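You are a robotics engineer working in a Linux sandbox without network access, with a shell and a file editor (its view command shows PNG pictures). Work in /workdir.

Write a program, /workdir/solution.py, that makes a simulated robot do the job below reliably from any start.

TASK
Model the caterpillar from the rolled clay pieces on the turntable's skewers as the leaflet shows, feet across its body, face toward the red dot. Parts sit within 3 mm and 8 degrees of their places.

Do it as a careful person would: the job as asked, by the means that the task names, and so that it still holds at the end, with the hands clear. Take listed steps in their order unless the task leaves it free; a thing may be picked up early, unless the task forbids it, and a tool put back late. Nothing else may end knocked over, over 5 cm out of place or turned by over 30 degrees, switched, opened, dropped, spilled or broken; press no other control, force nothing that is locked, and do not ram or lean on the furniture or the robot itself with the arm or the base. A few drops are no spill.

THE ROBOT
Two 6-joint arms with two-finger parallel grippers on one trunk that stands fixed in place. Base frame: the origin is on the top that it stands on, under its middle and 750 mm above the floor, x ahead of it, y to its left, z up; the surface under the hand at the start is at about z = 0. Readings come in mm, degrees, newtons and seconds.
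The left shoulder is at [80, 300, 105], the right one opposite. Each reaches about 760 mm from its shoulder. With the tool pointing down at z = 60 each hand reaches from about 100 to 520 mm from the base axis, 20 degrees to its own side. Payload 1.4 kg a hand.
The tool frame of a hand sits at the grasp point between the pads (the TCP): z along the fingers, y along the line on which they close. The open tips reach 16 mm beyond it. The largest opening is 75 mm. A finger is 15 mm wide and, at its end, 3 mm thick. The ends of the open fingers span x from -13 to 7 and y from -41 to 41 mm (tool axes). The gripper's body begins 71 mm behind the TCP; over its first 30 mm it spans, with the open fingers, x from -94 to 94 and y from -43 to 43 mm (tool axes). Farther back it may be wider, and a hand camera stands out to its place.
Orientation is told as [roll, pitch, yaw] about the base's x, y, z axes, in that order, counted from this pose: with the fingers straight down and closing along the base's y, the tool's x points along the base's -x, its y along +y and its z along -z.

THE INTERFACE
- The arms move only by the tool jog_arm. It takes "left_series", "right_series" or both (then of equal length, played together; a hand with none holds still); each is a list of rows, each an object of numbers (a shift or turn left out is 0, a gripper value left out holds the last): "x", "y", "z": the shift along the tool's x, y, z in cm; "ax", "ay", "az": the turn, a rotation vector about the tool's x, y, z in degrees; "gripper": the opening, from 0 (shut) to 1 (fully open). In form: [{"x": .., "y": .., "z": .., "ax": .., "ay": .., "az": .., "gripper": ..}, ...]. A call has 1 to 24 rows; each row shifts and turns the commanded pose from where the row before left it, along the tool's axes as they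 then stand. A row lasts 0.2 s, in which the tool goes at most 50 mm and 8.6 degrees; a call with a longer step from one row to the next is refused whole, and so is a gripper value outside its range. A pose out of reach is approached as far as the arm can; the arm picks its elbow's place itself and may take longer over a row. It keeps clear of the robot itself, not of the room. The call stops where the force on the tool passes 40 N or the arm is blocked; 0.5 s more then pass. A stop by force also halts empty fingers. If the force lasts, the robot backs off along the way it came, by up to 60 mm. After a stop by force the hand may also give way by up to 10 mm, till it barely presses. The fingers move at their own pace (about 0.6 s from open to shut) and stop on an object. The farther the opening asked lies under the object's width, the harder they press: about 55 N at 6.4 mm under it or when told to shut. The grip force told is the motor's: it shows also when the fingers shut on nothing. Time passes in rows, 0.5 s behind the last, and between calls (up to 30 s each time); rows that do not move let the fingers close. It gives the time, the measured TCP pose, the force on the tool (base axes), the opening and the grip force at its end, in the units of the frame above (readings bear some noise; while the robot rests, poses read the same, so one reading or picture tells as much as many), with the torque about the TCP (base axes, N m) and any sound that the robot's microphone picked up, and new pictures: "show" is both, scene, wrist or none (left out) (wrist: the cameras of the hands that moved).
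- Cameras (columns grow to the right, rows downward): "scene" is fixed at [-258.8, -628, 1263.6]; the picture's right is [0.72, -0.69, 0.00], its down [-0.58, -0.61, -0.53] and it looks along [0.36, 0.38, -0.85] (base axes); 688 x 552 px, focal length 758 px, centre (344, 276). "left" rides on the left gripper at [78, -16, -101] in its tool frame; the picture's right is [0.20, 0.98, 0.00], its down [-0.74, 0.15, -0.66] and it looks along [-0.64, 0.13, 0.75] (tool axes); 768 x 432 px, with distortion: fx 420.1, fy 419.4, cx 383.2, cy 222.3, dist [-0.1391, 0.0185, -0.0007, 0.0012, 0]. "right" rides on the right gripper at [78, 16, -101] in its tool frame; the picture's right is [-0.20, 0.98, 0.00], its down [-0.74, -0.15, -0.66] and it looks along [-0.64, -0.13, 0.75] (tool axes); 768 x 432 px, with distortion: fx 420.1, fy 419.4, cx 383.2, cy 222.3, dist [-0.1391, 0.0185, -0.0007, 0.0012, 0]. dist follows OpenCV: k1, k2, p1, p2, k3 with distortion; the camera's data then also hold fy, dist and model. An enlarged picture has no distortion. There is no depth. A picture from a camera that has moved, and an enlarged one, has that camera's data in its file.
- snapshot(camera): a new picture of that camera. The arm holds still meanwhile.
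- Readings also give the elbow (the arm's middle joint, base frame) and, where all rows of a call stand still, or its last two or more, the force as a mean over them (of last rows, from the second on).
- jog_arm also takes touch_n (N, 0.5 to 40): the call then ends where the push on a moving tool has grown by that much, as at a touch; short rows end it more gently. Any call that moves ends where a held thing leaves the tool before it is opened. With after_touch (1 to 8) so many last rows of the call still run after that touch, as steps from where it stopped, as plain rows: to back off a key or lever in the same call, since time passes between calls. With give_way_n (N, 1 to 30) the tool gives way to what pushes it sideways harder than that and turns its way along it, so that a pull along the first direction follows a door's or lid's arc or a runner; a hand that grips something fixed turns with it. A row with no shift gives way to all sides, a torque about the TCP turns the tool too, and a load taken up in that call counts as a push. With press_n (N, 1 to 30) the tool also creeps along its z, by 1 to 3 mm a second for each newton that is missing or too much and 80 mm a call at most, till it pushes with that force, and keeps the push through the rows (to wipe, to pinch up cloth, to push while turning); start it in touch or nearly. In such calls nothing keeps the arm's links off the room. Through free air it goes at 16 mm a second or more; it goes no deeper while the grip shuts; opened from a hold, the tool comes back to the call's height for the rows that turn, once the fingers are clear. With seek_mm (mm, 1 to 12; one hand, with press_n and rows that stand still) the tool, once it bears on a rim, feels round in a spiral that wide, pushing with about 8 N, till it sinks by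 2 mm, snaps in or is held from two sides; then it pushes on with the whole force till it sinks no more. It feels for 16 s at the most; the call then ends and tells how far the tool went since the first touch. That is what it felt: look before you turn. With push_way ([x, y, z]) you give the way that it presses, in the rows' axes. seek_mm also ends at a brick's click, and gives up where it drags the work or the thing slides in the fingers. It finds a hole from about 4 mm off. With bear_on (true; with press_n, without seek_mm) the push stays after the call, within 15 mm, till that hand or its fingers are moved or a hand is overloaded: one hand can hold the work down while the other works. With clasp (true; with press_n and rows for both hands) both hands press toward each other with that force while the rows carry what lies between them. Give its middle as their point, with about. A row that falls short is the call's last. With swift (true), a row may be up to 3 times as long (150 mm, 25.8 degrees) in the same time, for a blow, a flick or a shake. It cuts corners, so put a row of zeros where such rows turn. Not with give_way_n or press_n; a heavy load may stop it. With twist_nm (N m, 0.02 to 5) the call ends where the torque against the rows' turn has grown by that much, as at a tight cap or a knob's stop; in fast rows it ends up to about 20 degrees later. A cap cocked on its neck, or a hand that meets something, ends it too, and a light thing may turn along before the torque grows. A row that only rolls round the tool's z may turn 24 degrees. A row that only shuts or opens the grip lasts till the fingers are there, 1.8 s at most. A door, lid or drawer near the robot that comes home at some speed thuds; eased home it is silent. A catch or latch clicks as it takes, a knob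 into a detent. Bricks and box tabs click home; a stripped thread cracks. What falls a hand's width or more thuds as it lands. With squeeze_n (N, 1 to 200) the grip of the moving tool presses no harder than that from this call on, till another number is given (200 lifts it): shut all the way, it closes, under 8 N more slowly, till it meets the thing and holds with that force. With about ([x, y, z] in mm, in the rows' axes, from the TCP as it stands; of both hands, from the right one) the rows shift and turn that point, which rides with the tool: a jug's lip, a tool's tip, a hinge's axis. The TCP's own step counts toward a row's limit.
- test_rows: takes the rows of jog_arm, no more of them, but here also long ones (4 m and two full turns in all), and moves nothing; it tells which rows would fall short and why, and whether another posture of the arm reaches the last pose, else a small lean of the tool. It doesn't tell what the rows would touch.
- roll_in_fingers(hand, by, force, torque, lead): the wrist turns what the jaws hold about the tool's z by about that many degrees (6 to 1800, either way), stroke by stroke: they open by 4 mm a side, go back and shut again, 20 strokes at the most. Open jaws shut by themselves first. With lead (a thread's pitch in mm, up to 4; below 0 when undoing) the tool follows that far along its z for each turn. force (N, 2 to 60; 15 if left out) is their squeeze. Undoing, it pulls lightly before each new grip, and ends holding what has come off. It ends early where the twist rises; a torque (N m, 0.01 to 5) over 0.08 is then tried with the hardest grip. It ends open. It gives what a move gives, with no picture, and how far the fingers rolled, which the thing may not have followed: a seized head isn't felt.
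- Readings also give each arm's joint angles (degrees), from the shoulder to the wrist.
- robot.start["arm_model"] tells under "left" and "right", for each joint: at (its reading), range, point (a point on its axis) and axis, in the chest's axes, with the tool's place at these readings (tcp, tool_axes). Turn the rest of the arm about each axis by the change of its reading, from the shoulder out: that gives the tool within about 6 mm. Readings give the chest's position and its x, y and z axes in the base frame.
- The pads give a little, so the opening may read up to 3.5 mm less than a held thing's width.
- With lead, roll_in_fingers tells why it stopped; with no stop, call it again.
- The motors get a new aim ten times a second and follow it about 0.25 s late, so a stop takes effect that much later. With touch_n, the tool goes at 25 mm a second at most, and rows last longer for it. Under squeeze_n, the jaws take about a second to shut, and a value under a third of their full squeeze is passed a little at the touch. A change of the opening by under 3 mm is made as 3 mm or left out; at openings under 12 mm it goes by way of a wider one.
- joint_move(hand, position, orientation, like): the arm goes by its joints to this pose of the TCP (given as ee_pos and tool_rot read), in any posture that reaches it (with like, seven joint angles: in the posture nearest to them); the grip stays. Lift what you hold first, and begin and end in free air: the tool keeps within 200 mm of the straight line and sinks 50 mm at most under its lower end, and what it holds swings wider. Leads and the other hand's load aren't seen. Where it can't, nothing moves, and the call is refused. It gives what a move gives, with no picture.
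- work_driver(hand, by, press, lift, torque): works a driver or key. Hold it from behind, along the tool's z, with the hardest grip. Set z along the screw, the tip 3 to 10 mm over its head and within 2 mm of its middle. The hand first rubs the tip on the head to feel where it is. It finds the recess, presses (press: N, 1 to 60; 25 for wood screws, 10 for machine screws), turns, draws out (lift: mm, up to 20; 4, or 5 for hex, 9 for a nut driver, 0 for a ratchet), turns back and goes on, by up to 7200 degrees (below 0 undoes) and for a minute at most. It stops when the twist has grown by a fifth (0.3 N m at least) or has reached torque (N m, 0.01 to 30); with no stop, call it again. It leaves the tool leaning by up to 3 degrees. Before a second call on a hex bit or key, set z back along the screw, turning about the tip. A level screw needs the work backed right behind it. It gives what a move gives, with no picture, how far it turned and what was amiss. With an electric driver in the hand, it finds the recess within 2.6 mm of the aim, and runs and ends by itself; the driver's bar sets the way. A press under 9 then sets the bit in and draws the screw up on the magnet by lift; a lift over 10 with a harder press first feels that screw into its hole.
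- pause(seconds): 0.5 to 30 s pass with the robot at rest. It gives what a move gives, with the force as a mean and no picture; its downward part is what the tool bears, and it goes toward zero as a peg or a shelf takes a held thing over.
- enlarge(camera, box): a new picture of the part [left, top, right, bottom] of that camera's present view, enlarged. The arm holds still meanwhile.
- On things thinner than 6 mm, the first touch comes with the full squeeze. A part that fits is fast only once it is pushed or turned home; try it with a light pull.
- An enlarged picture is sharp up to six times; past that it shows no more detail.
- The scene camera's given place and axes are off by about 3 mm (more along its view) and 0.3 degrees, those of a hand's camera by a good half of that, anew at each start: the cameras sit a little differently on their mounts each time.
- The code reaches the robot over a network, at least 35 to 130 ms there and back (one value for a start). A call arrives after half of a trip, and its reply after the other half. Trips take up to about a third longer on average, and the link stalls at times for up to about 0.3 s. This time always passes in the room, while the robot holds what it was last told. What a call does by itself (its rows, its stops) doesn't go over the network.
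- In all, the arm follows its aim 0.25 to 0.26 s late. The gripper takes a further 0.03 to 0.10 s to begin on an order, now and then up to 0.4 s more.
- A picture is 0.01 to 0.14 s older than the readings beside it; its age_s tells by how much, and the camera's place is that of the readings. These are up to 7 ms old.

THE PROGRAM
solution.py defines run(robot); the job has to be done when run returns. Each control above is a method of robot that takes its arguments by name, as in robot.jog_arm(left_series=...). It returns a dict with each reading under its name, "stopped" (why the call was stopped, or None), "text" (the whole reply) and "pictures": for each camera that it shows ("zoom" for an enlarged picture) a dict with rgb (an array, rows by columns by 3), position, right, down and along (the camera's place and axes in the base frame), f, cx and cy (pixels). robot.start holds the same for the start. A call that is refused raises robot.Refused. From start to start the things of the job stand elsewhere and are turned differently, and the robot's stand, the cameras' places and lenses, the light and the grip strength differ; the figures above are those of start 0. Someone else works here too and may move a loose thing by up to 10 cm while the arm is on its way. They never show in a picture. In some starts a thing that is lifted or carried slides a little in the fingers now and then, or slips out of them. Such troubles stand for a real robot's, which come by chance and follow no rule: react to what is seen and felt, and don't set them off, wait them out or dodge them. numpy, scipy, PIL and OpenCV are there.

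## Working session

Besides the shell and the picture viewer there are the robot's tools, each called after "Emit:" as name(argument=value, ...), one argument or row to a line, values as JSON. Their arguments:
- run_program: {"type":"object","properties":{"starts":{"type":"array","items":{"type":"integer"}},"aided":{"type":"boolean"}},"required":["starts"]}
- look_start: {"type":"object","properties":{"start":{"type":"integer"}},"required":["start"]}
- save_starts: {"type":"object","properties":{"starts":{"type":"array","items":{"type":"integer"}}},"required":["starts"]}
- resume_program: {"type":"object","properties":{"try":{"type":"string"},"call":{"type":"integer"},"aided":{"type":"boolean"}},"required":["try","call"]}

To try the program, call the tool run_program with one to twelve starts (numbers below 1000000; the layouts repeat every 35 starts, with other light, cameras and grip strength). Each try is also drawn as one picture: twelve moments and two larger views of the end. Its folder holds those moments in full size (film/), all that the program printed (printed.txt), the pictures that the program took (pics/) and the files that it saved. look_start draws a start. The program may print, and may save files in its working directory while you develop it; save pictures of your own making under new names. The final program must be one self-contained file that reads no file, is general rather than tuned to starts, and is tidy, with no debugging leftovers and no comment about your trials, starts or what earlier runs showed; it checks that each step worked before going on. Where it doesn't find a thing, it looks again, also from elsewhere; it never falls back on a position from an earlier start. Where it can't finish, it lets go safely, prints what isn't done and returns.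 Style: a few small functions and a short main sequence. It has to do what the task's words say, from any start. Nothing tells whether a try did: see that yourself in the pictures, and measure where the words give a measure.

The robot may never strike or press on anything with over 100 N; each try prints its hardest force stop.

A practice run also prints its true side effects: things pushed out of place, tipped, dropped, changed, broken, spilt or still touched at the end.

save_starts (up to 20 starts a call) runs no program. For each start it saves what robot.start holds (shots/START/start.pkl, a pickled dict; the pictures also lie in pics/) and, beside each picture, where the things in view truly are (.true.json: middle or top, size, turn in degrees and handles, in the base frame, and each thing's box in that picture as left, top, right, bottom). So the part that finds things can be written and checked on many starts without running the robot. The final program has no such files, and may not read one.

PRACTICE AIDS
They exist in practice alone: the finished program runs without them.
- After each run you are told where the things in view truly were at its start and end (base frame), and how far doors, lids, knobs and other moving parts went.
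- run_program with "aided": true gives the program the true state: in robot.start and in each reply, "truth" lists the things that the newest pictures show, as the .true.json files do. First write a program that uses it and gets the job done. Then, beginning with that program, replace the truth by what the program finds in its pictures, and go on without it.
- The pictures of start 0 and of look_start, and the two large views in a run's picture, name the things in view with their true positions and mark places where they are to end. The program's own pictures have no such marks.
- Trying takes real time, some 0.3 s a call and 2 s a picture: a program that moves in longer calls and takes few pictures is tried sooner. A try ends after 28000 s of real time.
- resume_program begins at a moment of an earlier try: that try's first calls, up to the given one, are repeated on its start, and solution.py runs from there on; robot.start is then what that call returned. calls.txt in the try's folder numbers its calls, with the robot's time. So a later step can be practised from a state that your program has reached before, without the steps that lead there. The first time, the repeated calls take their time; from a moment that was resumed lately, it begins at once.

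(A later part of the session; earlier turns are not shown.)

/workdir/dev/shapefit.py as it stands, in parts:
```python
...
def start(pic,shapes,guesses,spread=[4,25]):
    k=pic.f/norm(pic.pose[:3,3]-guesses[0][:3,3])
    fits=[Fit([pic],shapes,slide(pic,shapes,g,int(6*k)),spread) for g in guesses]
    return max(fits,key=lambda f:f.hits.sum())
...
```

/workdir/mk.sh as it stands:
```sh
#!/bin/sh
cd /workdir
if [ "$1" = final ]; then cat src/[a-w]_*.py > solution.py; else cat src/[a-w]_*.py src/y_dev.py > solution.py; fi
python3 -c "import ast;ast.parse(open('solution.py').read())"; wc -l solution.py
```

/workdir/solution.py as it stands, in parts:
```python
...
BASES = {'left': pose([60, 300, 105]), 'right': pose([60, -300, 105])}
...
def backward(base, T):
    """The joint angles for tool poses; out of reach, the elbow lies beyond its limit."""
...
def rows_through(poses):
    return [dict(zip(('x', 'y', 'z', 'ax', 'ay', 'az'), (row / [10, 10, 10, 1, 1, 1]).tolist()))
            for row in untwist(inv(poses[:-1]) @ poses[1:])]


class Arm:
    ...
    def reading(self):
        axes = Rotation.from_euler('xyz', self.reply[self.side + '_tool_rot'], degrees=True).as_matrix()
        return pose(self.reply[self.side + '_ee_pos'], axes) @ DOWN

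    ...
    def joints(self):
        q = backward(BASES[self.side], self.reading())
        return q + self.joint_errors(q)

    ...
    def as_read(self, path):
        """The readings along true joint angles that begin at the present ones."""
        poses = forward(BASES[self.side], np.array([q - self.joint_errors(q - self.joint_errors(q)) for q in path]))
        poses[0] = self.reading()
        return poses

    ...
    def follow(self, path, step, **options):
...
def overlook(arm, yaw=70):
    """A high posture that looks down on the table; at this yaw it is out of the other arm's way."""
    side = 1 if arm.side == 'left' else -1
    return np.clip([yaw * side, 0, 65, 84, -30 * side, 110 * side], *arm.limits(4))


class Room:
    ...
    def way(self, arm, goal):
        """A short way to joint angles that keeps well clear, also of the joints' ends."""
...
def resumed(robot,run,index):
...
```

Emit:
run_program(
  starts=[43,46,48,50,51,52,53,55],
  aided=true,
)

```text
start 43: the program ran to its end; ended at 1353 s after 949 calls; force stops 0; side effects: none; picture: runs/038_start43/film.png
truly, at the start (base frame, mm): modelling turntable middle [368.0, -64.0, 74.0], turned -89.0 degrees; pair of clay feet middle [313.0, 222.0, 17.0], turned 161.0 degrees; grey clay ball middle [206.0, 365.0, 24.0], turned 28.0 degrees; pair of clay feet middle [412.0, 345.0, 11.0], turned 83.0 degrees; red clay ball middle [446.0, 127.0, 32.0], turned -89.0 degrees; yellow clay bobble middle [200.0, -327.0, 19.0], turned 113.0 degrees; cream clay ball middle [309.0, 454.0, 19.0], turned -61.0 degrees; yellow clay bobble middle [221.0, -222.0, 19.0], turned 0.0 degrees; pair of clay feet middle [193.0, 57.0, 17.0], turned 104.0 degrees; brown clay ball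 middle [464.0, 262.0, 25.0], turned -120.0 degrees; yellow clay bobble middle [316.0, -250.0, 19.0], turned 94.0 degrees; blue clay collar middle [448.0, -256.0, 16.0], turned 118.0 degrees; green clay head middle [433.0, -337.0, 35.0], turned -49.0 degrees; red clay feeler middle [401.0, -402.0, 16.0], turned 15.0 degrees; red clay feeler middle [257.0, -435.0, 16.0], turned 41.0 degrees; caterpillar ware board middle [348.0, -64.0, 12.0], turned -89.0 degrees
truly, at the end (base frame, mm): modelling turntable middle [368.0, -64.0, 74.0], turned -89.0 degrees; pair of clay feet middle [374.0, -56.0, 53.0], turned 91.0 degrees; grey clay ball middle [364.0, -5.0, 83.0], turned 163.0 degrees; pair of clay feet middle [362.0, -139.0, 53.0], turned 91.0 degrees; red clay ball middle [374.0, -55.0, 81.0], turned 178.0 degrees; yellow clay bobble middle [371.0, -100.0, 105.0], turned 158.0 degrees; pair of clay feet middle [364.0, -6.0, 53.0], turned -89.0 degrees; cream clay ball middle [371.0, -100.0, 78.0], turned -82.0 degrees; yellow clay bobble middle [374.0, -55.0, 112.0], turned -165.0 degrees; pair of clay feet middle [371.0, -101.0, 53.0], turned 91.0 degrees; brown clay ball middle [361.0, -138.0, 74.0], turned 147.0 degrees; yellow clay bobble middle [361.0, -139.0, 99.0], turned 170.0 degrees; blue clay collar middle [363.0, -5.0, 112.0], turned 57.0 degrees; green clay head middle [363.0, -5.0, 143.0], turned -91.0 degrees; red clay feeler middle [362.0, -17.0, 174.0], turned -164.0 degrees; red clay feeler middle [362.0, 6.0, 174.0], turned -16.0 degrees
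the feeler is out of reach; looking again
The caterpillar is done.
built 15 t 1352.6 calls 925 pics 293

start 46: the program ran to its end; ended at 5430 s after 2738 calls; force stops 0; side effects: cp ball0 on the floor; picture: runs/038_start46/film.png
truly, at the start (base frame, mm): modelling turntable middle [376.0, -56.0, 74.0], turned -90.0 degrees; pair of clay feet middle [153.0, 139.0, 7.0], turned -154.0 degrees; grey clay ball middle [368.0, 481.0, 25.0], turned 155.0 degrees; red clay ball middle [576.0, 240.0, 22.0], turned -86.0 degrees; yellow clay bobble middle [181.0, -168.0, 9.0], turned 26.0 degrees; pair of clay feet middle [259.0, 194.0, 17.0], turned 75.0 degrees; cream clay ball middle [139.0, 223.0, 19.0], turned 151.0 degrees; yellow clay bobble middle [451.0, -329.0, 19.0], turned -57.0 degrees; pair of clay feet middle [254.0, 252.0, 17.0], turned -75.0 degrees; brown clay ball middle [421.0, 139.0, 25.0], turned -116.0 degrees; yellow clay bobble middle [214.0, -239.0, 19.0], turned -107.0 degrees; blue clay collar middle [162.0, -246.0, 6.0], turned 35.0 degrees; green clay head middle [208.0, -334.0, 35.0], turned -88.0 degrees; red clay feeler middle [333.0, -449.0, 15.0], turned 3.0 degrees; red clay feeler middle [307.0, -241.0, 16.0], turned -65.0 degrees; caterpillar ware board middle [356.0, -56.0, 12.0], turned -90.0 degrees
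truly, at the end (base frame, mm): modelling turntable middle [376.0, -56.0, 74.0], turned -90.0 degrees; pair of clay feet middle [377.0, -93.0, 53.0], turned -91.0 degrees; grey clay ball middle [619.0, 1465.0, -725.0], turned 60.0 degrees; pair of clay feet middle [368.0, -130.0, 53.0], turned -91.0 degrees; red clay ball middle [576.0, 240.0, 22.0], turned -86.0 degrees; yellow clay bobble middle [181.0, -168.0, 9.0], turned 26.0 degrees; pair of clay feet middle [372.0, 2.0, 53.0], turned 90.0 degrees; cream clay ball middle [139.0, 223.0, 19.0], turned 151.0 degrees; yellow clay bobble middle [451.0, -329.0, 19.0], turned -57.0 degrees; pair of clay feet middle [382.0, -49.0, 53.0], turned -90.0 degrees; brown clay ball middle [421.0, 139.0, 25.0], turned -116.0 degrees; yellow clay bobble middle [214.0, -239.0, 19.0], turned -107.0 degrees; blue clay collar middle [162.0, -246.0, 6.0], turned 35.0 degrees; green clay head middle [208.0, -334.0, 35.0], turned -88.0 degrees; red clay feeler middle [333.0, -449.0, 15.0], turned 3.0 degrees; red clay feeler middle [307.0, -241.0, 16.0], turned -65.0 degrees
the left arm stopped: stopped in row 13 (left hand): the held thing left the tool; the commanded pose is now the measured one; looking again
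no grey ball is to be seen; looking again
no grey ball is to be seen; looking again
no grey ball is to be seen; looking again
no grey ball is to be seen; looking again
no grey ball is to be seen; looking again
no grey ball is to be seen; looking again
no grey ball is to be seen; looking again
no grey ball is to be seen; looking again
no grey ball is to be seen; looking again
Not done. Missing: ['grey ball', 'red ball', 'cream ball', 'brown ball', 'bobble', 'bobble', 'bobble', 'collar', 'head', 'feeler', 'feeler']. Not seen to sit true: [].
built 4 t 5430.2 calls 2733 pics 1281

start 48: the program ran to its end; ended at 1115 s after 748 calls; force stops 0; side effects: none; picture: runs/038_start48/film.png
truly, at the start (base frame, mm): modelling turntable middle [376.0, -56.0, 74.0], turned -90.0 degrees; pair of clay feet middle [263.0, 247.0, 17.0], turned 71.0 degrees; grey clay ball middle [445.0, 250.0, 34.0], turned -66.0 degrees; red clay ball middle [201.0, 308.0, 32.0], turned 176.0 degrees; yellow clay bobble middle [381.0, -443.0, 19.0], turned -57.0 degrees; pair of clay feet middle [155.0, 390.0, 7.0], turned -102.0 degrees; cream clay ball middle [333.0, 371.0, 19.0], turned 132.0 degrees; yellow clay bobble middle [203.0, -145.0, 19.0], turned -86.0 degrees; pair of clay feet middle [204.0, 155.0, 17.0], turned 161.0 degrees; brown clay ball middle [437.0, 149.0, 25.0], turned 79.0 degrees; yellow clay bobble middle [204.0, -228.0, 19.0], turned -96.0 degrees; blue clay collar middle [267.0, -198.0, 16.0], turned 114.0 degrees; green clay head middle [228.0, -308.0, 35.0], turned -129.0 degrees; red clay feeler middle [317.0, -341.0, 16.0], turned -113.0 degrees; red clay feeler middle [435.0, -401.0, 16.0], turned -86.0 degrees; caterpillar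 ware board middle [356.0, -56.0, 12.0], turned -90.0 degrees
truly, at the end (base frame, mm): modelling turntable middle [376.0, -56.0, 74.0], turned -90.0 degrees; pair of clay feet middle [382.0, -47.0, 53.0], turned 90.0 degrees; grey clay ball middle [372.0, 3.0, 83.0], turned -108.0 degrees; pair of clay feet middle [372.0, 3.0, 53.0], turned -90.0 degrees; red clay ball middle [382.0, -47.0, 81.0], turned -163.0 degrees; yellow clay bobble middle [368.0, -131.0, 99.0], turned -133.0 degrees; pair of clay feet middle [378.0, -93.0, 53.0], turned 90.0 degrees; cream clay ball middle [377.0, -93.0, 78.0], turned 85.0 degrees; yellow clay bobble middle [382.0, -47.0, 112.0], turned 17.0 degrees; pair of clay feet middle [368.0, -131.0, 53.0], turned 90.0 degrees; brown clay ball middle [368.0, -130.0, 74.0], turned -168.0 degrees; yellow clay bobble middle [378.0, -93.0, 105.0], turned -82.0 degrees; blue clay collar middle [372.0, 3.0, 112.0], turned 31.0 degrees; green clay head middle [228.0, -308.0, 35.0], turned -129.0 degrees; red clay feeler middle [317.0, -341.0, 16.0], turned -113.0 degrees; red clay feeler middle [435.0, -401.0, 16.0], turned -86.0 degrees
the right arm stopped: stopped in row 5 (right hand): the held thing left the tool; the commanded pose is now the measured one; looking again
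the right arm falls short; looking again
the right arm falls short; looking again
the right arm falls short; looking again
the right arm falls short; looking again
the right arm falls short; looking again
the right arm falls short; looking again
the right arm falls short; looking again
the right arm falls short; looking again
the right arm falls short; looking again
the right arm falls short; looking again
Not done. Missing: ['head', 'feeler', 'feeler']. Not seen to sit true: [].
built 12 t 1115.1 calls 729 pics 221

start 50: the program ran to its end; ended at 1581 s after 1007 calls; force stops 0; side effects: none; picture: runs/038_start50/film.png
truly, at the start (base frame, mm): modelling turntable middle [376.0, -156.0, 74.0], turned -90.0 degrees; pair of clay feet middle [182.0, -50.0, 13.0], turned 84.0 degrees; grey clay ball middle [224.0, 187.0, 34.0], turned 175.0 degrees; pair of clay feet middle [210.0, -181.0, 17.0], turned -88.0 degrees; red clay ball middle [420.0, 228.0, 32.0], turned -148.0 degrees; yellow clay bobble middle [372.0, -391.0, 19.0], turned -73.0 degrees; pair of clay feet middle [272.0, 270.0, 7.0], turned -43.0 degrees; cream clay ball middle [548.0, 151.0, 19.0], turned 62.0 degrees; yellow clay bobble middle [162.0, -396.0, 9.0], turned 79.0 degrees; pair of clay feet middle [188.0, 107.0, 11.0], turned -4.0 degrees; brown clay ball middle [369.0, 107.0, 25.0], turned 150.0 degrees; yellow clay bobble middle [439.0, -429.0, 19.0], turned -116.0 degrees; blue clay collar middle [208.0, -93.0, 16.0], turned -52.0 degrees; green clay head middle [224.0, -435.0, 35.0], turned -90.0 degrees; red clay feeler middle [319.0, -402.0, 16.0], turned -80.0 degrees; red clay feeler middle [294.0, -378.0, 16.0], turned -23.0 degrees
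truly, at the end (base frame, mm): modelling turntable middle [376.0, -156.0, 74.0], turned -90.0 degrees; pair of clay feet middle [368.0, -231.0, 53.0], turned -90.0 degrees; grey clay ball middle [371.0, -97.0, 83.0], turned 150.0 degrees; pair of clay feet middle [382.0, -148.0, 53.0], turned -90.0 degrees; red clay ball middle [382.0, -147.0, 81.0], turned 175.0 degrees; yellow clay bobble middle [378.0, -193.0, 105.0], turned -74.0 degrees; cream clay ball middle [378.0, -193.0, 78.0], turned -92.0 degrees; pair of clay feet middle [372.0, -98.0, 53.0], turned 90.0 degrees; brown clay ball middle [368.0, -231.0, 74.0], turned 129.0 degrees; yellow clay bobble middle [368.0, -230.0, 99.0], turned -133.0 degrees; blue clay collar middle [371.0, -98.0, 112.0], turned -20.0 degrees; green clay head middle [371.0, -97.0, 143.0], turned -90.0 degrees; red clay feeler middle [370.0, -109.0, 174.0], turned 1.0 degrees; red clay feeler middle [371.0, -86.0, 174.0], turned 0.0 degrees
the feet does not lie as it did; looking again
the feet does not lie as it did; looking again
the feet does not lie as it did; looking again
The caterpillar is done.
built 15 t 1581.4 calls 970 pics 329

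start 51: the program ran to its end; ended at 2689 s after 1953 calls; force stops 0; side effects: none; picture: runs/038_start51/film.png
truly, at the start (base frame, mm): modelling turntable middle [376.0, -106.0, 74.0], turned -90.0 degrees; pair of clay feet middle [435.0, 111.0, 17.0], turned 110.0 degrees; grey clay ball middle [337.0, 154.0, 34.0], turned 87.0 degrees; pair of clay feet middle [202.0, 67.0, 17.0], turned 176.0 degrees; red clay ball middle [376.0, 261.0, 32.0], turned -173.0 degrees; yellow clay bobble middle [228.0, -443.0, 19.0], turned -14.0 degrees; pair of clay feet middle [301.0, 263.0, 17.0], turned -72.0 degrees; cream clay ball middle [233.0, 290.0, 29.0], turned 91.0 degrees; yellow clay bobble middle [406.0, -529.0, 9.0], turned 55.0 degrees; pair of clay feet middle [209.0, 221.0, 17.0], turned 59.0 degrees; brown clay ball middle [546.0, 167.0, 15.0], turned 106.0 degrees; yellow clay bobble middle [222.0, -387.0, 19.0], turned 33.0 degrees; blue clay collar middle [295.0, -462.0, 16.0], turned -68.0 degrees; green clay head middle [282.0, -316.0, 35.0], turned -156.0 degrees; red clay feeler middle [205.0, -307.0, 15.0], turned -72.0 degrees; caterpillar ware board middle [356.0, -106.0, 12.0], turned -90.0 degrees
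truly, at the end (base frame, mm): modelling turntable middle [376.0, -106.0, 74.0], turned -90.0 degrees; pair of clay feet middle [372.0, -48.0, 53.0], turned 92.0 degrees; grey clay ball middle [372.0, -48.0, 83.0], turned 64.0 degrees; pair of clay feet middle [378.0, -144.0, 53.0], turned 90.0 degrees; red clay ball middle [381.0, -98.0, 81.0], turned 175.0 degrees; pair of clay feet middle [382.0, -98.0, 53.0], turned -90.0 degrees; cream clay ball middle [378.0, -143.0, 78.0], turned 173.0 degrees; yellow clay bobble middle [382.0, -98.0, 112.0], turned 53.0 degrees; brown clay ball middle [368.0, -181.0, 74.0], turned -176.0 degrees; blue clay collar middle [371.0, -48.0, 112.0], turned -44.0 degrees; green clay head middle [371.0, -47.0, 143.0], turned -90.0 degrees; red clay feeler middle [372.0, -36.0, 174.0], turned -126.0 degrees; red clay feeler middle [370.0, -59.0, 174.0], turned -77.0 degrees
the feet does not lie as it did; looking again
the turntable is not where it was; looking again
the right arm stopped: stopped in row 7 (right hand): the held thing left the tool; the commanded pose is now the measured one; looking again
the right arm stopped: stopped in row 5 (right hand): the held thing left the tool; the commanded pose is now the measured one; looking again
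the right arm falls short; looking again
The caterpillar is done.
built 15 t 2689.1 calls 1919 pics 647

start 52: the program ran to its end; ended at 1172 s after 851 calls; force stops 0; side effects: none; picture: runs/038_start52/film.png
truly, at the start (base frame, mm): modelling turntable middle [376.0, 44.0, 74.0], turned -90.0 degrees; pair of clay feet middle [467.0, 234.0, 17.0], turned -94.0 degrees; grey clay ball middle [202.0, 247.0, 34.0], turned -75.0 degrees; pair of clay feet middle [510.0, 280.0, 17.0], turned 95.0 degrees; red clay ball middle [428.0, 409.0, 32.0], turned 174.0 degrees; yellow clay bobble middle [210.0, -327.0, 19.0], turned 134.0 degrees; pair of clay feet middle [191.0, 129.0, 14.0], turned -137.0 degrees; cream clay ball middle [291.0, 308.0, 29.0], turned -69.0 degrees; yellow clay bobble middle [295.0, -327.0, 19.0], turned -77.0 degrees; pair of clay feet middle [358.0, 317.0, 17.0], turned 162.0 degrees; brown clay ball middle [205.0, 397.0, 25.0], turned -48.0 degrees; yellow clay bobble middle [357.0, -348.0, 19.0], turned -163.0 degrees; blue clay collar middle [197.0, -154.0, 16.0], turned 36.0 degrees; green clay head middle [322.0, -211.0, 35.0], turned -63.0 degrees; red clay feeler middle [525.0, -243.0, 6.0], turned 9.0 degrees; caterpillar ware board middle [356.0, 44.0, 12.0], turned -90.0 degrees
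truly, at the end (base frame, mm): modelling turntable middle [376.0, 44.0, 74.0], turned -90.0 degrees; pair of clay feet middle [382.0, 52.0, 53.0], turned 89.0 degrees; grey clay ball middle [372.0, 103.0, 83.0], turned -87.0 degrees; pair of clay feet middle [378.0, 7.0, 53.0], turned 89.0 degrees; red clay ball middle [381.0, 53.0, 81.0], turned 95.0 degrees; yellow clay bobble middle [367.0, -31.0, 99.0], turned 148.0 degrees; pair of clay feet middle [368.0, -31.0, 53.0], turned 90.0 degrees; cream clay ball middle [377.0, 7.0, 78.0], turned 170.0 degrees; yellow clay bobble middle [377.0, 7.0, 105.0], turned -155.0 degrees; pair of clay feet middle [372.0, 102.0, 53.0], turned 90.0 degrees; brown clay ball middle [367.0, -30.0, 74.0], turned -110.0 degrees; yellow clay bobble middle [381.0, 52.0, 112.0], turned -164.0 degrees; blue clay collar middle [372.0, 103.0, 112.0], turned 130.0 degrees; green clay head middle [371.0, 103.0, 143.0], turned -91.0 degrees; red clay feeler middle [370.0, 91.0, 174.0], turned -102.0 degrees; red clay feeler middle [373.0, 115.0, 174.0], turned -145.0 degrees
The caterpillar is done.
built 15 t 1172.0 calls 828 pics 263

start 53: the program ran to its end; ended at 2157 s after 2355 calls; force stops 0; side effects: none; picture: runs/038_start53/film.png
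truly, at the start (base frame, mm): modelling turntable middle [369.0, -117.0, 74.0], turned -89.0 degrees; pair of clay feet middle [194.0, 187.0, 17.0], turned -144.0 degrees; grey clay ball middle [378.0, 151.0, 34.0], turned 90.0 degrees; pair of clay feet middle [243.0, 290.0, 11.0], turned 81.0 degrees; red clay ball middle [528.0, 167.0, 22.0], turned -177.0 degrees; yellow clay bobble middle [324.0, -373.0, 19.0], turned 58.0 degrees; pair of clay feet middle [301.0, 139.0, 17.0], turned 156.0 degrees; cream clay ball middle [404.0, 250.0, 29.0], turned 91.0 degrees; yellow clay bobble middle [225.0, -376.0, 19.0], turned -1.0 degrees; pair of clay feet middle [462.0, 262.0, 17.0], turned 18.0 degrees; brown clay ball middle [365.0, 345.0, 15.0], turned 165.0 degrees; yellow clay bobble middle [461.0, -416.0, 19.0], turned -51.0 degrees; blue clay collar middle [417.0, -509.0, 16.0], turned 124.0 degrees; green clay head middle [439.0, -334.0, 35.0], turned 48.0 degrees; red clay feeler middle [320.0, -430.0, 16.0], turned 172.0 degrees; red clay feeler middle [181.0, -478.0, 6.0], turned 131.0 degrees
truly, at the end (base frame, mm): modelling turntable middle [369.0, -117.0, 74.0], turned -89.0 degrees; pair of clay feet middle [363.0, -192.0, 53.0], turned -90.0 degrees; grey clay ball middle [363.0, -59.0, 83.0], turned 140.0 degrees; pair of clay feet middle [372.0, -154.0, 53.0], turned 88.0 degrees; red clay ball middle [374.0, -109.0, 81.0], turned 97.0 degrees; yellow clay bobble middle [324.0, -373.0, 19.0], turned 58.0 degrees; pair of clay feet middle [375.0, -110.0, 53.0], turned 91.0 degrees; cream clay ball middle [371.0, -153.0, 78.0], turned 27.0 degrees; yellow clay bobble middle [225.0, -376.0, 19.0], turned -1.0 degrees; pair of clay feet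 middle [364.0, -59.0, 53.0], turned -90.0 degrees; brown clay ball middle [112.0, 205.0, 17.0], turned 113.0 degrees; yellow clay bobble middle [461.0, -416.0, 19.0], turned -51.0 degrees; blue clay collar middle [417.0, -509.0, 16.0], turned 124.0 degrees; green clay head middle [439.0, -334.0, 35.0], turned 48.0 degrees; red clay feeler middle [320.0, -430.0, 16.0], turned 172.0 degrees; red clay feeler middle [181.0, -478.0, 6.0], turned 131.0 degrees
the right arm stopped: stopped in row 8 (right hand): the held thing left the tool; the commanded pose is now the measured one; looking again
the left arm stopped: stopped in row 10 (left hand): the held thing left the tool; the commanded pose is now the measured one; looking again
the left arm falls short; looking again
the right arm falls short; looking again
the brown ball is out of reach; looking again
the brown ball is out of reach; looking again
the brown ball is out of reach; looking again
the brown ball is out of reach; looking again
the brown ball is out of reach; looking again
the brown ball is out of reach; looking again
the brown ball is out of reach; looking again
Not done. Missing: ['brown ball', 'bobble', 'bobble', 'bobble', 'collar', 'head', 'feeler', 'feeler']. Not seen to sit true: [].
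built 7 t 2156.8 calls 1496 pics 346

start 55: the program ran to its end; ended at 1940 s after 1381 calls; force stops 0; side effects: none; picture: runs/038_start55/film.png
truly, at the start (base frame, mm): modelling turntable middle [376.0, -156.0, 74.0], turned -90.0 degrees; pair of clay feet middle [297.0, 118.0, 17.0], turned 119.0 degrees; grey clay ball middle [395.0, 122.0, 34.0], turned -157.0 degrees; pair of clay feet middle [427.0, 290.0, 7.0], turned 119.0 degrees; red clay ball middle [201.0, 44.0, 32.0], turned 97.0 degrees; yellow clay bobble middle [343.0, -342.0, 19.0], turned -43.0 degrees; pair of clay feet middle [323.0, 184.0, 17.0], turned -19.0 degrees; cream clay ball middle [198.0, 229.0, 29.0], turned 117.0 degrees; yellow clay bobble middle [329.0, -577.0, 9.0], turned 153.0 degrees; pair of clay feet middle [488.0, 99.0, 17.0], turned -24.0 degrees; brown clay ball middle [461.0, 191.0, 25.0], turned 23.0 degrees; yellow clay bobble middle [220.0, -514.0, 19.0], turned 69.0 degrees; blue clay collar middle [331.0, -465.0, 16.0], turned 64.0 degrees; green clay head middle [485.0, -463.0, 35.0], turned 136.0 degrees; red clay feeler middle [433.0, -386.0, 16.0], turned -58.0 degrees; red clay feeler middle [183.0, -411.0, 6.0], turned -163.0 degrees
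truly, at the end (base frame, mm): modelling turntable middle [376.0, -156.0, 74.0], turned -90.0 degrees; pair of clay feet middle [372.0, -98.0, 53.0], turned 90.0 degrees; grey clay ball middle [372.0, -98.0, 83.0], turned 171.0 degrees; pair of clay feet middle [368.0, -231.0, 53.0], turned 91.0 degrees; red clay ball middle [382.0, -148.0, 81.0], turned 61.0 degrees; yellow clay bobble middle [367.0, -231.0, 99.0], turned -95.0 degrees; pair of clay feet middle [381.0, -148.0, 53.0], turned -94.0 degrees; cream clay ball middle [378.0, -193.0, 78.0], turned 120.0 degrees; yellow clay bobble middle [378.0, -193.0, 105.0], turned -152.0 degrees; pair of clay feet middle [378.0, -193.0, 53.0], turned 91.0 degrees; brown clay ball middle [368.0, -231.0, 74.0], turned 176.0 degrees; yellow clay bobble middle [382.0, -147.0, 112.0], turned -161.0 degrees; blue clay collar middle [371.0, -98.0, 112.0], turned -176.0 degrees; green clay head middle [371.0, -98.0, 143.0], turned -91.0 degrees; red clay feeler middle [372.0, -87.0, 174.0], turned 69.0 degrees; red clay feeler middle [372.0, -110.0, 174.0], turned -2.0 degrees
the feet does not lie as it did; looking again
the turntable is not where it was; looking again
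the fingers missed the feeler; looking again
the fingers missed the feeler; looking again
the fingers missed the feeler; looking again
the right arm stopped: stopped in row 3 (right hand): the held thing left the tool; the commanded pose is now the measured one; looking again
The caterpillar is done.
built 15 t 1940.1 calls 1350 pics 456
```

```bash
cd /workdir; for s in 46 48 53 51 55; do echo "== $s"; grep -B4 -A4 "STOP" runs/038_start$s/dev.txt | grep -v "sight_turn\|survey" | cut -c1-190 | head -24; done
```

```text
== 46
[267 t412 v78]       straight 1 2 err [ 0.5 -0.  -0.4] 0.3deg F [-0.2 -2.4 -0.1] 60.0
[270 t415 v79]    measure_load grey ball q1.00 m1 at [368.2 462.8  61.2] tilt 31 moved [ 0.6 -0.2 -0.7] 2.8 true [367.0, 480.0, 62.0] 31 154.0
[270 t415 v79] best_seating pitch 35 slant 30 2.0
[270 t415 v79] best_seating pitch 35 slant 30 2.0
[271 t420 v79] STOP stopped in row 13 (left hand): the held thing left the tool; the commanded pose is now the measured one
[271 t420 v79] put_on TROUBLE Stopped the left arm stopped: stopped in row 13 (left hand): the held thing left the tool; the commanded pose is now the measured one ['put_on', 'thread_on', 't
[301 t472 v92]    sight_seated grey ball q0.15 m0 at [373.5 -14.3  91.6] tilt 1 moved [0.6 0.5 9.3] 1.4 true [619.0, 1465.0, -725.0] 32 60.0
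== 48
[184 t280 v54]       straight 1 2 err [ 0.2  0.3 -0.5] 0.4deg F [0.4 2.2 0.9] 28.9
[187 t282 v55]    measure_load feet q0.97 m1 at [205.7 150.   55.8] tilt 1 moved [-0.3 -0.5  0.3] 0.3 true [205.0, 153.0, 54.0] 1 161.0
[187 t282 v55] best_seating pitch -20 slant -0 2.0
[187 t282 v55] best_seating pitch -20 slant -0 2.0
[188 t286 v55] STOP stopped in row 5 (right hand): the held thing left the tool; the commanded pose is now the measured one
[188 t286 v55] put_on TROUBLE Stopped the right arm stopped: stopped in row 5 (right hand): the held thing left the tool; the commanded pose is now the measured one ['put_on', 'thread_on', '
[217 t334 v68]    sight_seated feet q0.08 m0 at [374.6 -99.6  54.8] tilt 1 moved [0.1 0.3 2.3] 20.0 true [382.0, -47.0, 53.0] 0 90.0
== 53
[281 t417 v82]       straight 1 2 err [ 0.6 -0.2  0.1] 0.6deg F [-0.5 -0.8  0.2] 58.5
[284 t420 v83]    measure_load grey ball q1.00 m1 at [374.7 124.9  74.9] tilt 1 moved [ 0.9 -0.2 -0.2] 0.6 true [376.0, 147.0, 74.0] 1 90.0
[284 t420 v83] best_seating pitch 10 slant -15 2.0
[284 t420 v83] best_seating pitch 10 slant -15 2.0
[285 t425 v83] STOP stopped in row 8 (right hand): the held thing left the tool; the commanded pose is now the measured one
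[285 t425 v83] put_on TROUBLE Stopped the right arm stopped: stopped in row 8 (right hand): the held thing left the tool; the commanded pose is now the measured one ['put_on', 'thread_on', '
[317 t478 v97]    sight_seated grey ball q0.14 m0 at [362.1 -80.2  78.7] tilt 1 moved [-0.2  0.1 -2.8] 2.4 true [431.0, 105.0, 34.0] 130 -162.0
--
[503 t721 v148]       straight 1 1 err [-0.1  0.3  0.7] 0.2deg F [-1.1  0.2 -0.3] 44.7
[506 t724 v149]    measure_load brown ball q0.96 m0 at [361.1 319.4  57.3] tilt 175 moved [-0.6  0.4  0.4] 2.0 true [360.0, 343.0, 55.0] 179 165.0
[506 t724 v149] best_seating none
[506 t724 v149] best_rest [253.3  77.5  30.2] pitch 40 slant 0 tilt 87
[507 t731 v149] STOP stopped in row 10 (left hand): the held thing left the tool; the commanded pose is now the measured one
[507 t731 v149] put_on TROUBLE Stopped the left arm stopped: stopped in row 10 (left hand): the held thing left the tool; the commanded pose is now the measured one ['put_on', 'fetch', 'set_
[536 t778 v162]    sight_seated brown ball q0.24 m0 at [ 357.1 -212.6   77.2] tilt 2 moved [0.  0.1 2.5] 2.8 true [112.0, 205.0, 17.0] 85 113.0
== 51
[508 t782 v157]       straight 1 6 err [-0.  -0.5  0. ] 0.6deg F [-0.2  0.2  0. ] 43.9
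[511 t786 v158]    measure_load brown ball q0.99 m1 at [248.   56.8  63.5] tilt 1 moved [ 0.8 -0.9 -0.7] 0.5 true [234.0, 61.0, 64.0] 1 -178.0
[511 t786 v158] best_seating pitch 10 slant 0 2.0
[511 t786 v158] best_seating pitch 10 slant 0 2.0
[512 t790 v158] STOP stopped in row 7 (right hand): the held thing left the tool; the commanded pose is now the measured one
[512 t790 v158] put_on TROUBLE Stopped the right arm stopped: stopped in row 7 (right hand): the held thing left the tool; the commanded pose is now the measured one ['put_on', 'thread_on', 
[544 t841 v172]    sight_seated brown ball q0.22 m0 at [ 374.  -187.7   75.6] tilt 0 moved [-0.   0.1  0.9] 1.3 true [218.0, -1.0, 25.0] 180 68.0
--
[595 t927 v187]       straight 1 4 err [ 0.3  0.1 -0.7] 0.5deg F [-0.6 -0.3  0.1] 44.1
[598 t930 v188]    measure_load brown ball q0.99 m1 at [291.6  82.   66.3] tilt 84 moved [0.1 0.3 0.4] 0.4 true [276.0, 84.0, 64.0] 84 134.0
[598 t930 v188] best_seating pitch 51 slant -1 9.0
[598 t930 v188] best_seating pitch 51 slant -1 9.0
[599 t934 v188] STOP stopped in row 5 (right hand): the held thing left the tool; the commanded pose is now the measured one
[599 t934 v188] put_on TROUBLE Stopped the right arm stopped: stopped in row 5 (right hand): the held thing left the tool; the commanded pose is now the measured one ['put_on', 'thread_on', 
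[631 t985 v202]    sight_seated brown ball q0.20 m0 at [ 373.7 -187.7   75.3] tilt 2 moved [-0.   0.2  0.6] 1.3 true [230.0, 0.0, 25.0] 0 83.0
== 55
[1124 t1630 v368] best_grasp feeler 36.6 right pitch 24 slant 20 17.0
[1127 t1642 v369]    approach feeler q1.00 m0 at [ 171.3 -413.7   10.3] tilt 80 moved [1.6 0.5 1.9] 1.5 true [189.0, -386.0, 6.0] 81 180.0
[1128 t1644 v369]       straight 2 1 err [-0.9  1.6 -0.3] 0.9deg F [ 1.1 -0.7  0. ] 26.9
[1129 t1645 v369]       straight 1 1 err [-0.5  0.   0.1] 0.5deg F [0.7 0.6 0.8] 26.9
[1131 t1648 v369] STOP stopped in row 3 (right hand): the held thing left the tool; the commanded pose is now the measured one
[1131 t1648 v369] put_on TROUBLE Stopped the right arm stopped: stopped in row 3 (right hand): the held thing left the tool; the commanded pose is now the measured one ['put_on', 'fetch', 't
[1162 t1698 v383]    sight_seat head q0.94 m3 at [ 386.5 -133.6  140.6] tilt 0 moved [-0.3 -0.3 -1.7] 1.2 true [371.0, -98.0, 143.0] 0 -89.0
```

```bash
cd /workdir; grep -n -m3 -B5 "falls short" runs/038_start48/dev.txt | cut -c1-230; echo; grep -B3 "falls short" runs/038_start51/dev.txt | cut -c1-230; echo; sed -n '/^\[536 /,$p' runs/038_start53/dev.txt | grep -v "sight_turn\|sight_seated\|inspect" | cut -c1-200 | head -40
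```

```text
323-[697 t1054 v217] sight_turntable [-0.1  1.4  0.7  0.   0.  -0.2]
324-[698 t1054 v218]    sight_seated collar q0.89 m2 at [371.   -5.1 112.6] tilt 0 moved [ 0.5  0.4 -0.4] 5.0 true [372.0, 3.0, 112.0] 0 31.0
325-[698 t1054 v218] inspect collar True [-0.4  0.5 -0.4  0.3  0.3 10. ] 
326-[701 t1059 v220]    examine head q0.90 m4 at [ 217.8 -310.5   34. ] tilt 0 moved [ 1.8 -2.5 -0. ] 130.4 true [228.0, -308.0, 35.0] 0 -129.0
327-[701 t1059 v220] best_grasp head 1.2 right pitch 10 slant -16 52.0
328:[705 t1073 v220] put_on TROUBLE OutOfReach the right arm falls short ['put_on', 'fetch', 'take_up', 'grasp', 'approach', 'travel', 'follow']
329:[707 t1076 v220] survey TROUBLE OutOfReach the right arm falls short ['survey', 'find_turntable', 'travel', 'follow']
330:[707 t1076 v220] recover TROUBLE OutOfReach the right arm falls short ['recover', 'survey', 'find_turntable', 'travel', 'follow']

[1055 t1564 v334]    measure_load feeler q0.94 m0 at [380.4 -66.6 212. ] tilt 8 moved [-0.   0.  -0.2] 7.9 true [371.0, -61.0, 198.0] 0 -73.0
[1061 t1570 v334]       straight 0.7 6 err [-0.1  0.4 -0.9] 0.5deg F [0.1 0.3 0.3] 15.8
[1066 t1574 v334]       straight 1.5 5 err [-1.5 -0.2  4.7] 2.7deg F [-1.1  0.3  1.2] 15.8
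[1067 t1575 v334] put_on TROUBLE OutOfReach the right arm falls short ['put_on', 'thread_on', 'straight', 'straight', 'follow']

[542 t787 v166]    examine brown ball q0.97 m0 at [109.7 183.5  18.2] tilt 81 moved [ 1.7 -0.5  3.8] 80.7 true [112.0, 205.0, 17.0] 85 113.0
[548 t806 v168]    examine brown ball q1.00 m1 at [104.4 184.4  17.5] tilt 83 moved [-3.6  0.4  3.1] 83.3 true [112.0, 205.0, 17.0] 85 113.0
[548 t806 v168] best_grasp brown ball 26.8 left pitch -38 slant -12 34.0
[551 t812 v169]    approach brown ball q1.00 m1 at [103.4 184.6  18.8] tilt 85 moved [-1.   0.2  1.8] 1.3 true [112.0, 205.0, 17.0] 85 113.0
[552 t813 v169]       straight 2 1 err [18.  10.7 19.2] 2.4deg F [-0.4  0.   0. ] 44.4
[552 t813 v169] put_on TROUBLE OutOfReach the left arm falls short ['put_on', 'fetch', 'take_up', 'grasp', 'straight', 'straight', 'follow']
[578 t852 v180] survey 8 feele 0.70 [ 170 -512] colla 0.68 [ 412 -530] feele 0.65 [ 318 -438] bobbl 0.64 [ 220 -396] bobbl 0.64 [ 320 -394] bobbl 0.61 [ 456 -436] head 0.58 [ 434 -354] brown 0.55 [110
[587 t873 v186]    examine brown ball q0.92 m0 at [109.9 183.5  18.1] tilt 81 moved [-0.1 -0.5  3.7] 80.5 true [112.0, 205.0, 17.0] 85 113.0
[590 t877 v188]    examine brown ball q0.98 m1 at [108.9 183.5  18.8] tilt 82 moved [ 2.9 -0.5  4.4] 81.7 true [112.0, 205.0, 17.0] 85 113.0
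[592 t887 v188]       balk left hand would fall short: row 14, 15 (row 14: the arm would meet the robot's body; short by 37.0 mm and 1.0 
[593 t888 v188] best_grasp brown ball 27.5 right pitch 3 slant 16 34.0
[597 t898 v189]    approach brown ball q1.00 m0 at [109.8 185.2  19.7] tilt 88 moved [0.9 1.7 2.7] 6.9 true [112.0, 205.0, 17.0] 85 113.0
[599 t900 v189]       straight 2 2 err [ 6.3 -8.4 25.4] 0.6deg F [ 0.1  0.6 -0.2] 43.5
[600 t901 v189]       straight 1 1 err [10.  -9.6 38.4] 0.4deg F [1.  1.3 0.2] 43.5
[600 t901 v189] put_on TROUBLE OutOfReach the right arm falls short ['put_on', 'fetch', 'take_up', 'grasp', 'ease', 'straight', 'straight', 'follow']
[631 t944 v203] survey 8 colla 0.68 [ 412 -530] feele 0.66 [ 318 -436] bobbl 0.65 [ 220 -396] bobbl 0.64 [ 320 -394] feele 0.64 [ 166 -512] bobbl 0.63 [ 456 -436] head 0.59 [ 436 -354] brown 0.57 [110
[641 t967 v209]    examine brown ball q0.93 m0 at [106.9 186.9  16.3] tilt 81 moved [-1.1  0.9  1.9] 80.7 true [112.0, 205.0, 17.0] 85 113.0
[644 t972 v211]    examine brown ball q1.00 m0 at [112.6 186.2  17.5] tilt 18 moved [4.6 0.2 3.1] 18.4 true [112.0, 205.0, 17.0] 85 113.0
[647 t978 v213]    examine brown ball q0.88 m0 at [106.2 190.2  18.2] tilt 41 moved [-1.8  4.2  3.8] 41.1 true [112.0, 205.0, 17.0] 85 113.0
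[651 t988 v215]    examine brown ball q1.00 m1 at [104.1 185.5  17.5] tilt 84 moved [-3.9 -0.5  3.1] 83.5 true [112.0, 205.0, 17.0] 85 113.0
[651 t988 v215]       balk left hand would fall short: row 5, 6, 7, 8, 9, 10, 11, 12, 13, 14, 15 (row 5: the arm would meet the robot's b
[653 t1000 v215]       balk right hand would fall short: row 14 (row 14: the arm would meet the robot's body; short by 39.0 mm and 0.0 deg
[654 t1001 v215]       balk left hand would fall short: row 14, 15 (row 14: the arm would meet the robot's body; short by 30.0 mm and 0.0 
[655 t1002 v215]       balk right hand would fall short: row 14 (row 14: the arm would meet the robot's body; short by 43.0 mm and 0.0 deg
[656 t1004 v215]       balk left hand would fall short: row 13, 14, 15 (row 13: the arm would meet the robot's body; short by 5.0 mm and 4
[657 t1005 v215]       balk right hand would fall short: row 13, 14, 15 (row 13: the arm would meet the robot's body; short by 33.0 mm and
[658 t1006 v215]       balk left hand would fall short: row 14, 15 (row 14: the arm would meet the robot's body; short by 47.0 mm and 1.0 
[659 t1006 v215]       balk right hand would fall short: row 13, 14, 15 (row 13: the arm would meet the robot's body; short by 13.0 mm and
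[660 t1008 v215]       balk left hand would fall short: row 14, 15 (row 14: the arm would meet the robot's body; short by 41.0 mm and 0.0 
[661 t1008 v215]       balk right hand would fall short: row 13, 14, 15 (row 13: the arm would meet the robot's body; short by 16.0 mm and
[662 t1009 v215]       balk left hand would fall short: row 12, 13, 14, 15 (row 12: the arm would meet the robot's body; short by 16.0 mm 
[663 t1010 v215]       balk right hand would fall short: row 13, 14 (row 13: the arm would meet the robot's body; short by 29.0 mm and 4.0
[664 t1011 v215]       balk left hand would fall short: row 14, 15 (row 14: the arm would meet the robot's body; short by 47.0 mm and 0.0 
[665 t1012 v215]       balk right hand would fall short: row 14 (row 14: the arm would meet the robot's body; short by 41.0 mm and 0.0 deg
[666 t1013 v215]       balk left hand would fall short: row 13, 14, 15 (row 13: the arm would meet the robot's body; short by 20.0 mm and 
[667 t1014 v215]       balk right hand would fall short: row 13, 14, 15 (row 13: the arm would meet the robot's body; short by 18.0 mm and
[668 t1016 v215]       balk left hand would fall short: row 13, 14, 15 (row 13: the arm would meet the robot's body; short by 6.0 mm and 7
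[669 t1017 v215]       balk right hand would fall short: row 14 (row 14: the arm would meet the robot's body; short by 44.0 mm and 0.0 deg
[670 t1018 v215]       balk left hand would fall short: row 12, 13, 14, 15 (row 12: the arm would meet the robot's body; short by 16.0 mm 
[671 t1019 v215]       balk right hand would fall short: row 14 (row 14: the arm would meet the robot's body; short by 37.0 mm and 0.0 deg
```

```bash
cd /workdir; sed -n '700,712p' runs/038_start48/calls.txt; cat > /tmp/z.py <<'EOF'

def run(robot):
    print(robot.start['text'][:1500])
    room=resumed(robot,'038_start48',220);arm=room.arms[1]
    print('joints',arm.joints(),backward(BASES['right'],arm.reading()),arm.errors)
    path=room.way(arm,overlook(arm,-35));print(path[::4])
    poses=arm.as_read(path)
    print(robot.test_rows(right_series=rows_through(poses[::2]))['text'])
    try: arm.follow(path,20)
    except Trouble as e: print(e)
    print(arm.reply['text'][:1500])
EOF
./mk.sh; cat /tmp/z.py >> solution.py
```

```text
700 1039.7 s jog_arm
701 1040.4 s jog_arm
702 1041.2 s jog_arm
703 1041.9 s jog_arm
704 1042.7 s jog_arm
705 1043.4 s jog_arm
706 1044.4 s jog_arm
707 1044.5 s enlarge
708 1045.9 s jog_arm
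709 1046.7 s jog_arm
710 1047.4 s jog_arm
711 1048.4 s jog_arm
712 1049.3 s jog_arm
1703 solution.py
```

Emit:
resume_program(
  try="038_start48",
  call=720,
  aided=true,
)

```text
start 48: the program ran to its end; ended at 1068 s after 2 calls; force stops 0; side effects: none; picture: runs/039_start48/film.png
truly, at the start (base frame, mm): modelling turntable middle [376.0, -56.0, 74.0], turned -90.0 degrees; pair of clay feet middle [263.0, 247.0, 17.0], turned 71.0 degrees; grey clay ball middle [445.0, 250.0, 34.0], turned -66.0 degrees; red clay ball middle [201.0, 308.0, 32.0], turned 176.0 degrees; yellow clay bobble middle [381.0, -443.0, 19.0], turned -57.0 degrees; pair of clay feet middle [155.0, 390.0, 7.0], turned -102.0 degrees; cream clay ball middle [333.0, 371.0, 19.0], turned 132.0 degrees; yellow clay bobble middle [203.0, -145.0, 19.0], turned -86.0 degrees; pair of clay feet middle [204.0, 155.0, 17.0], turned 161.0 degrees; brown clay ball middle [437.0, 149.0, 25.0], turned 79.0 degrees; yellow clay bobble middle [204.0, -228.0, 19.0], turned -96.0 degrees; blue clay collar middle [267.0, -198.0, 16.0], turned 114.0 degrees; green clay head middle [228.0, -308.0, 35.0], turned -129.0 degrees; red clay feeler middle [317.0, -341.0, 16.0], turned -113.0 degrees; red clay feeler middle [435.0, -401.0, 16.0], turned -86.0 degrees; caterpillar ware board middle [356.0, -56.0, 12.0], turned -90.0 degrees
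truly, at the end (base frame, mm): modelling turntable middle [376.0, -56.0, 74.0], turned -90.0 degrees; pair of clay feet middle [382.0, -47.0, 53.0], turned 90.0 degrees; grey clay ball middle [372.0, 3.0, 83.0], turned -108.0 degrees; pair of clay feet middle [372.0, 3.0, 53.0], turned -90.0 degrees; red clay ball middle [382.0, -47.0, 81.0], turned -163.0 degrees; yellow clay bobble middle [368.0, -131.0, 99.0], turned -133.0 degrees; pair of clay feet middle [378.0, -93.0, 53.0], turned 90.0 degrees; cream clay ball middle [377.0, -93.0, 78.0], turned 85.0 degrees; yellow clay bobble middle [382.0, -47.0, 112.0], turned 17.0 degrees; pair of clay feet middle [368.0, -131.0, 53.0], turned 90.0 degrees; brown clay ball middle [368.0, -130.0, 74.0], turned -168.0 degrees; yellow clay bobble middle [378.0, -93.0, 105.0], turned -82.0 degrees; blue clay collar middle [372.0, 3.0, 112.0], turned 31.0 degrees; green clay head middle [228.0, -308.0, 35.0], turned -129.0 degrees; red clay feeler middle [317.0, -341.0, 16.0], turned -113.0 degrees; red clay feeler middle [435.0, -401.0, 16.0], turned -86.0 degrees
every row is in reach
joints [-38.   -9.7 123.   79.6  17.1 -33.4] [-38.  -10.1 122.2  78.7  17.9 -32.5] [-3.2  0.5 -1.5  0.2 -0.9 -1.   0.3  0.9  0.9 -0.7 -1.   0.  -0.   0.   0.4  0.  -0.8 -0.   1.1 -0.1 -0.1 -0.1]
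[[ -38.    -9.7  123.    79.6   17.1  -33.4]
 [ -26.6  -11.1  116.1   80.1   19.1  -45.2]
 [ -15.2  -12.4  109.2   80.6   21.1  -57. ]
 [  -7.2  -12.7  104.1   80.9   22.4  -65.1]
 [  -2.4  -11.7  100.9   80.9   23.2  -69.6]
 [   2.3  -10.8   97.7   80.9   24.   -74.1]
 [   7.    -9.9   94.4   80.9   24.7  -78.7]
 [  11.7   -9.    91.2   80.9   25.5  -83.2]
 [  16.4   -8.    87.9   80.9   26.2  -87.7]
 [  22.4   -5.9   81.6   81.6   27.4  -94.4]
 [  29.6   -2.5   72.1   83.    28.9 -103.3]]
every row is in reach
t: 1068.0
left_ee_pos: [286.4, 562.0, 375.9]
left_tool_rot: [-27.4, 35.9, 160.2]
left_wrist_force: [-0.2, 1.3, -0.2]
left_ft_torque: [0.01, 0.0, 0.03]
left_gripper_width: 48.8
left_gripper_force: 0.0
left_joint angles: [-69.7, -1.4, 0.0, 64.9, 83.5, 58.9, 108.9]
left_elbow: [65.0, 313.1, 369.0]
right_ee_pos: [262.4, -13.8, 375.2]
right_tool_rot: [28.1, 35.4, -55.4]
right_wrist_force: [-0.3, -0.7, -1.4]
right_ft_torque: [0.0, -0.01, 0.02]
right_gripper_width: 49.2
right_gripper_force: 0.0
right_joint angles: [34.5, -0.7, 0.0, 64.5, 83.0, 59.2, 108.4]
right_elbow: [74.1, -290.1, 369.0]
right joints allow a turn about the tool's z of: [0.0, -30.0]
chest position: [0.1, 0.0, 105.1]
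chest axes: [[1.0, 0.0, 0.0], [0.0, 1.0, 0.0], [0.0, 0.0, 1.0]]
```

```bash
cd /workdir; sed -n '718,730p' runs/038_start48/calls.txt; sed -i 's/robot.start\[.text.\]\[:1500\]/"\\n".join(l for l in robot.start["text"].split("\\n") if "left" not in l)/; s/arm.reply\[.text.\]\[:1500\]/"\\n".join(l for l in arm.reply["text"].split("\\n") if "left" not in l)/' solution.py; tail -11 solution.py
```

```text
718 1059.2 s enlarge
719 1059.7 s enlarge
720 1061.5 s test_rows
721 1062.5 s jog_arm
722 1068.8 s jog_arm
723 1070.0 s jog_arm
724 1072.8 s jog_arm
725 1074.7 s jog_arm
726 1076.4 s jog_arm
727 1078.2 s jog_arm
728 1080.0 s jog_arm
729 1081.8 s jog_arm
730 1083.6 s jog_arm

def run(robot):
    print("\n".join(l for l in robot.start["text"].split("\n") if "left" not in l))
    room=resumed(robot,'038_start48',220);arm=room.arms[1]
    print('joints',arm.joints(),backward(BASES['right'],arm.reading()),arm.errors)
    path=room.way(arm,overlook(arm,-35));print(path[::4])
    poses=arm.as_read(path)
    print(robot.test_rows(right_series=rows_through(poses[::2]))['text'])
    try: arm.follow(path,20)
    except Trouble as e: print(e)
    print("\n".join(l for l in arm.reply["text"].split("\n") if "left" not in l))
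```

Emit:
resume_program(
  try="038_start48",
  call=724,
  aided=true,
)

```text
start 48: the program ran to its end; ended at 1075 s after 2 calls; force stops 0; side effects: none; picture: runs/040_start48/film.png
truly, at the start (base frame, mm): modelling turntable middle [376.0, -56.0, 74.0], turned -90.0 degrees; pair of clay feet middle [263.0, 247.0, 17.0], turned 71.0 degrees; grey clay ball middle [445.0, 250.0, 34.0], turned -66.0 degrees; red clay ball middle [201.0, 308.0, 32.0], turned 176.0 degrees; yellow clay bobble middle [381.0, -443.0, 19.0], turned -57.0 degrees; pair of clay feet middle [155.0, 390.0, 7.0], turned -102.0 degrees; cream clay ball middle [333.0, 371.0, 19.0], turned 132.0 degrees; yellow clay bobble middle [203.0, -145.0, 19.0], turned -86.0 degrees; pair of clay feet middle [204.0, 155.0, 17.0], turned 161.0 degrees; brown clay ball middle [437.0, 149.0, 25.0], turned 79.0 degrees; yellow clay bobble middle [204.0, -228.0, 19.0], turned -96.0 degrees; blue clay collar middle [267.0, -198.0, 16.0], turned 114.0 degrees; green clay head middle [228.0, -308.0, 35.0], turned -129.0 degrees; red clay feeler middle [317.0, -341.0, 16.0], turned -113.0 degrees; red clay feeler middle [435.0, -401.0, 16.0], turned -86.0 degrees; caterpillar ware board middle [356.0, -56.0, 12.0], turned -90.0 degrees
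truly, at the end (base frame, mm): modelling turntable middle [376.0, -56.0, 74.0], turned -90.0 degrees; pair of clay feet middle [382.0, -47.0, 53.0], turned 90.0 degrees; grey clay ball middle [372.0, 3.0, 83.0], turned -108.0 degrees; pair of clay feet middle [372.0, 3.0, 53.0], turned -90.0 degrees; red clay ball middle [382.0, -47.0, 81.0], turned -163.0 degrees; yellow clay bobble middle [368.0, -131.0, 99.0], turned -133.0 degrees; pair of clay feet middle [378.0, -93.0, 53.0], turned 90.0 degrees; cream clay ball middle [377.0, -93.0, 78.0], turned 85.0 degrees; yellow clay bobble middle [382.0, -47.0, 112.0], turned 17.0 degrees; pair of clay feet middle [368.0, -131.0, 53.0], turned 90.0 degrees; brown clay ball middle [368.0, -130.0, 74.0], turned -168.0 degrees; yellow clay bobble middle [378.0, -93.0, 105.0], turned -82.0 degrees; blue clay collar middle [372.0, 3.0, 112.0], turned 31.0 degrees; green clay head middle [228.0, -308.0, 35.0], turned -129.0 degrees; red clay feeler middle [317.0, -341.0, 16.0], turned -113.0 degrees; red clay feeler middle [435.0, -401.0, 16.0], turned -86.0 degrees
t: 1072.8
right_ee_pos: [160.7, -313.9, 180.0]
right_tool_rot: [-36.2, 3.4, 114.9]
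right_wrist_force: [0.3, -0.1, -0.6]
right_ft_torque: [0.02, 0.03, 0.02]
right_gripper_width: 62.2
right_gripper_force: 0.1
right_joint angles: [37.8, -71.3, 0.0, 128.8, 87.5, 100.3, -81.4]
right_elbow: [-122.0, -441.1, 190.1]
right hand out of reach, approached as far as the arm can: row 6 (row 6: joint 4 at its end (1 is at the shoulder); short by 5.0 mm and 3.0 degrees)
right joints allow a turn about the tool's z of: [10.0, 0.0]
chest position: [0.1, 0.0, 105.1]
chest axes: [[1.0, 0.0, 0.0], [0.0, 1.0, 0.0], [0.0, 0.0, 1.0]]
joints [-141.4  -48.6  131.7  133.7   10.  -100.2] [-141.4  -48.8  130.9  132.9   10.7  -99.2] [-3.2  0.5 -1.5  0.2 -0.9 -1.   0.3  0.9  0.9 -0.7 -1.   0.  -0.   0.   0.4  0.  -0.8 -0.   1.1 -0.1 -0.1 -0.1]
[[-141.4  -48.6  131.7  133.7   10.  -100.2]
 [-112.4  -47.9  114.8  112.6   13.1 -101.7]
 [ -83.5  -47.1   97.8   91.4   16.2 -103.2]
 [ -64.3  -45.3   89.4   80.9   18.3 -104.2]
 [ -54.7  -42.4   89.3   80.9   19.4 -104.8]
 [ -45.2  -39.4   89.3   80.9   20.4 -105.3]
 [ -35.7  -36.5   89.3   80.9   21.5 -105.8]
 [ -26.2  -33.5   89.3   80.9   22.6 -106.4]
 [ -16.7  -30.6   89.3   80.9   23.7 -106.9]
 [  -1.5  -22.7   83.9   81.6   25.5 -107.8]
 [  19.4   -9.7   73.1   83.    28.1 -109.1]]
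right hand would fall short: row 1, 2, 3, 4, 5, 6, 7, 8, 9, 10, 11, 12, 13, 14, 15, 16, 17, 18, 19, 20, 21 (row 1: joint 4 at its end (1 is at the shoulder); short by 36.0 mm and 22.0 degrees; another posture of the arm reaches the last pose)
the right arm falls short
t: 1074.7
right_ee_pos: [159.0, -314.1, 180.0]
right_tool_rot: [-35.4, 3.5, 115.1]
right_wrist_force: [0.2, -0.3, -0.6]
right_ft_torque: [0.0, 0.01, 0.02]
right_gripper_width: 62.2
right_gripper_force: 0.0
right_joint angles: [36.6, -70.9, 0.0, 128.5, 88.0, 99.5, -82.6]
right_elbow: [-123.9, -437.1, 191.0]
right hand out of reach, approached as far as the arm can: row 1 (row 1: joint 4 at its end (1 is at the shoulder); short by 10.0 mm and 6.0 degrees)
right joints allow a turn about the tool's z of: [10.0, 0.0]
chest position: [0.1, 0.0, 105.1]
chest axes: [[1.0, 0.0, 0.0], [0.0, 1.0, 0.0], [0.0, 0.0, 1.0]]
```

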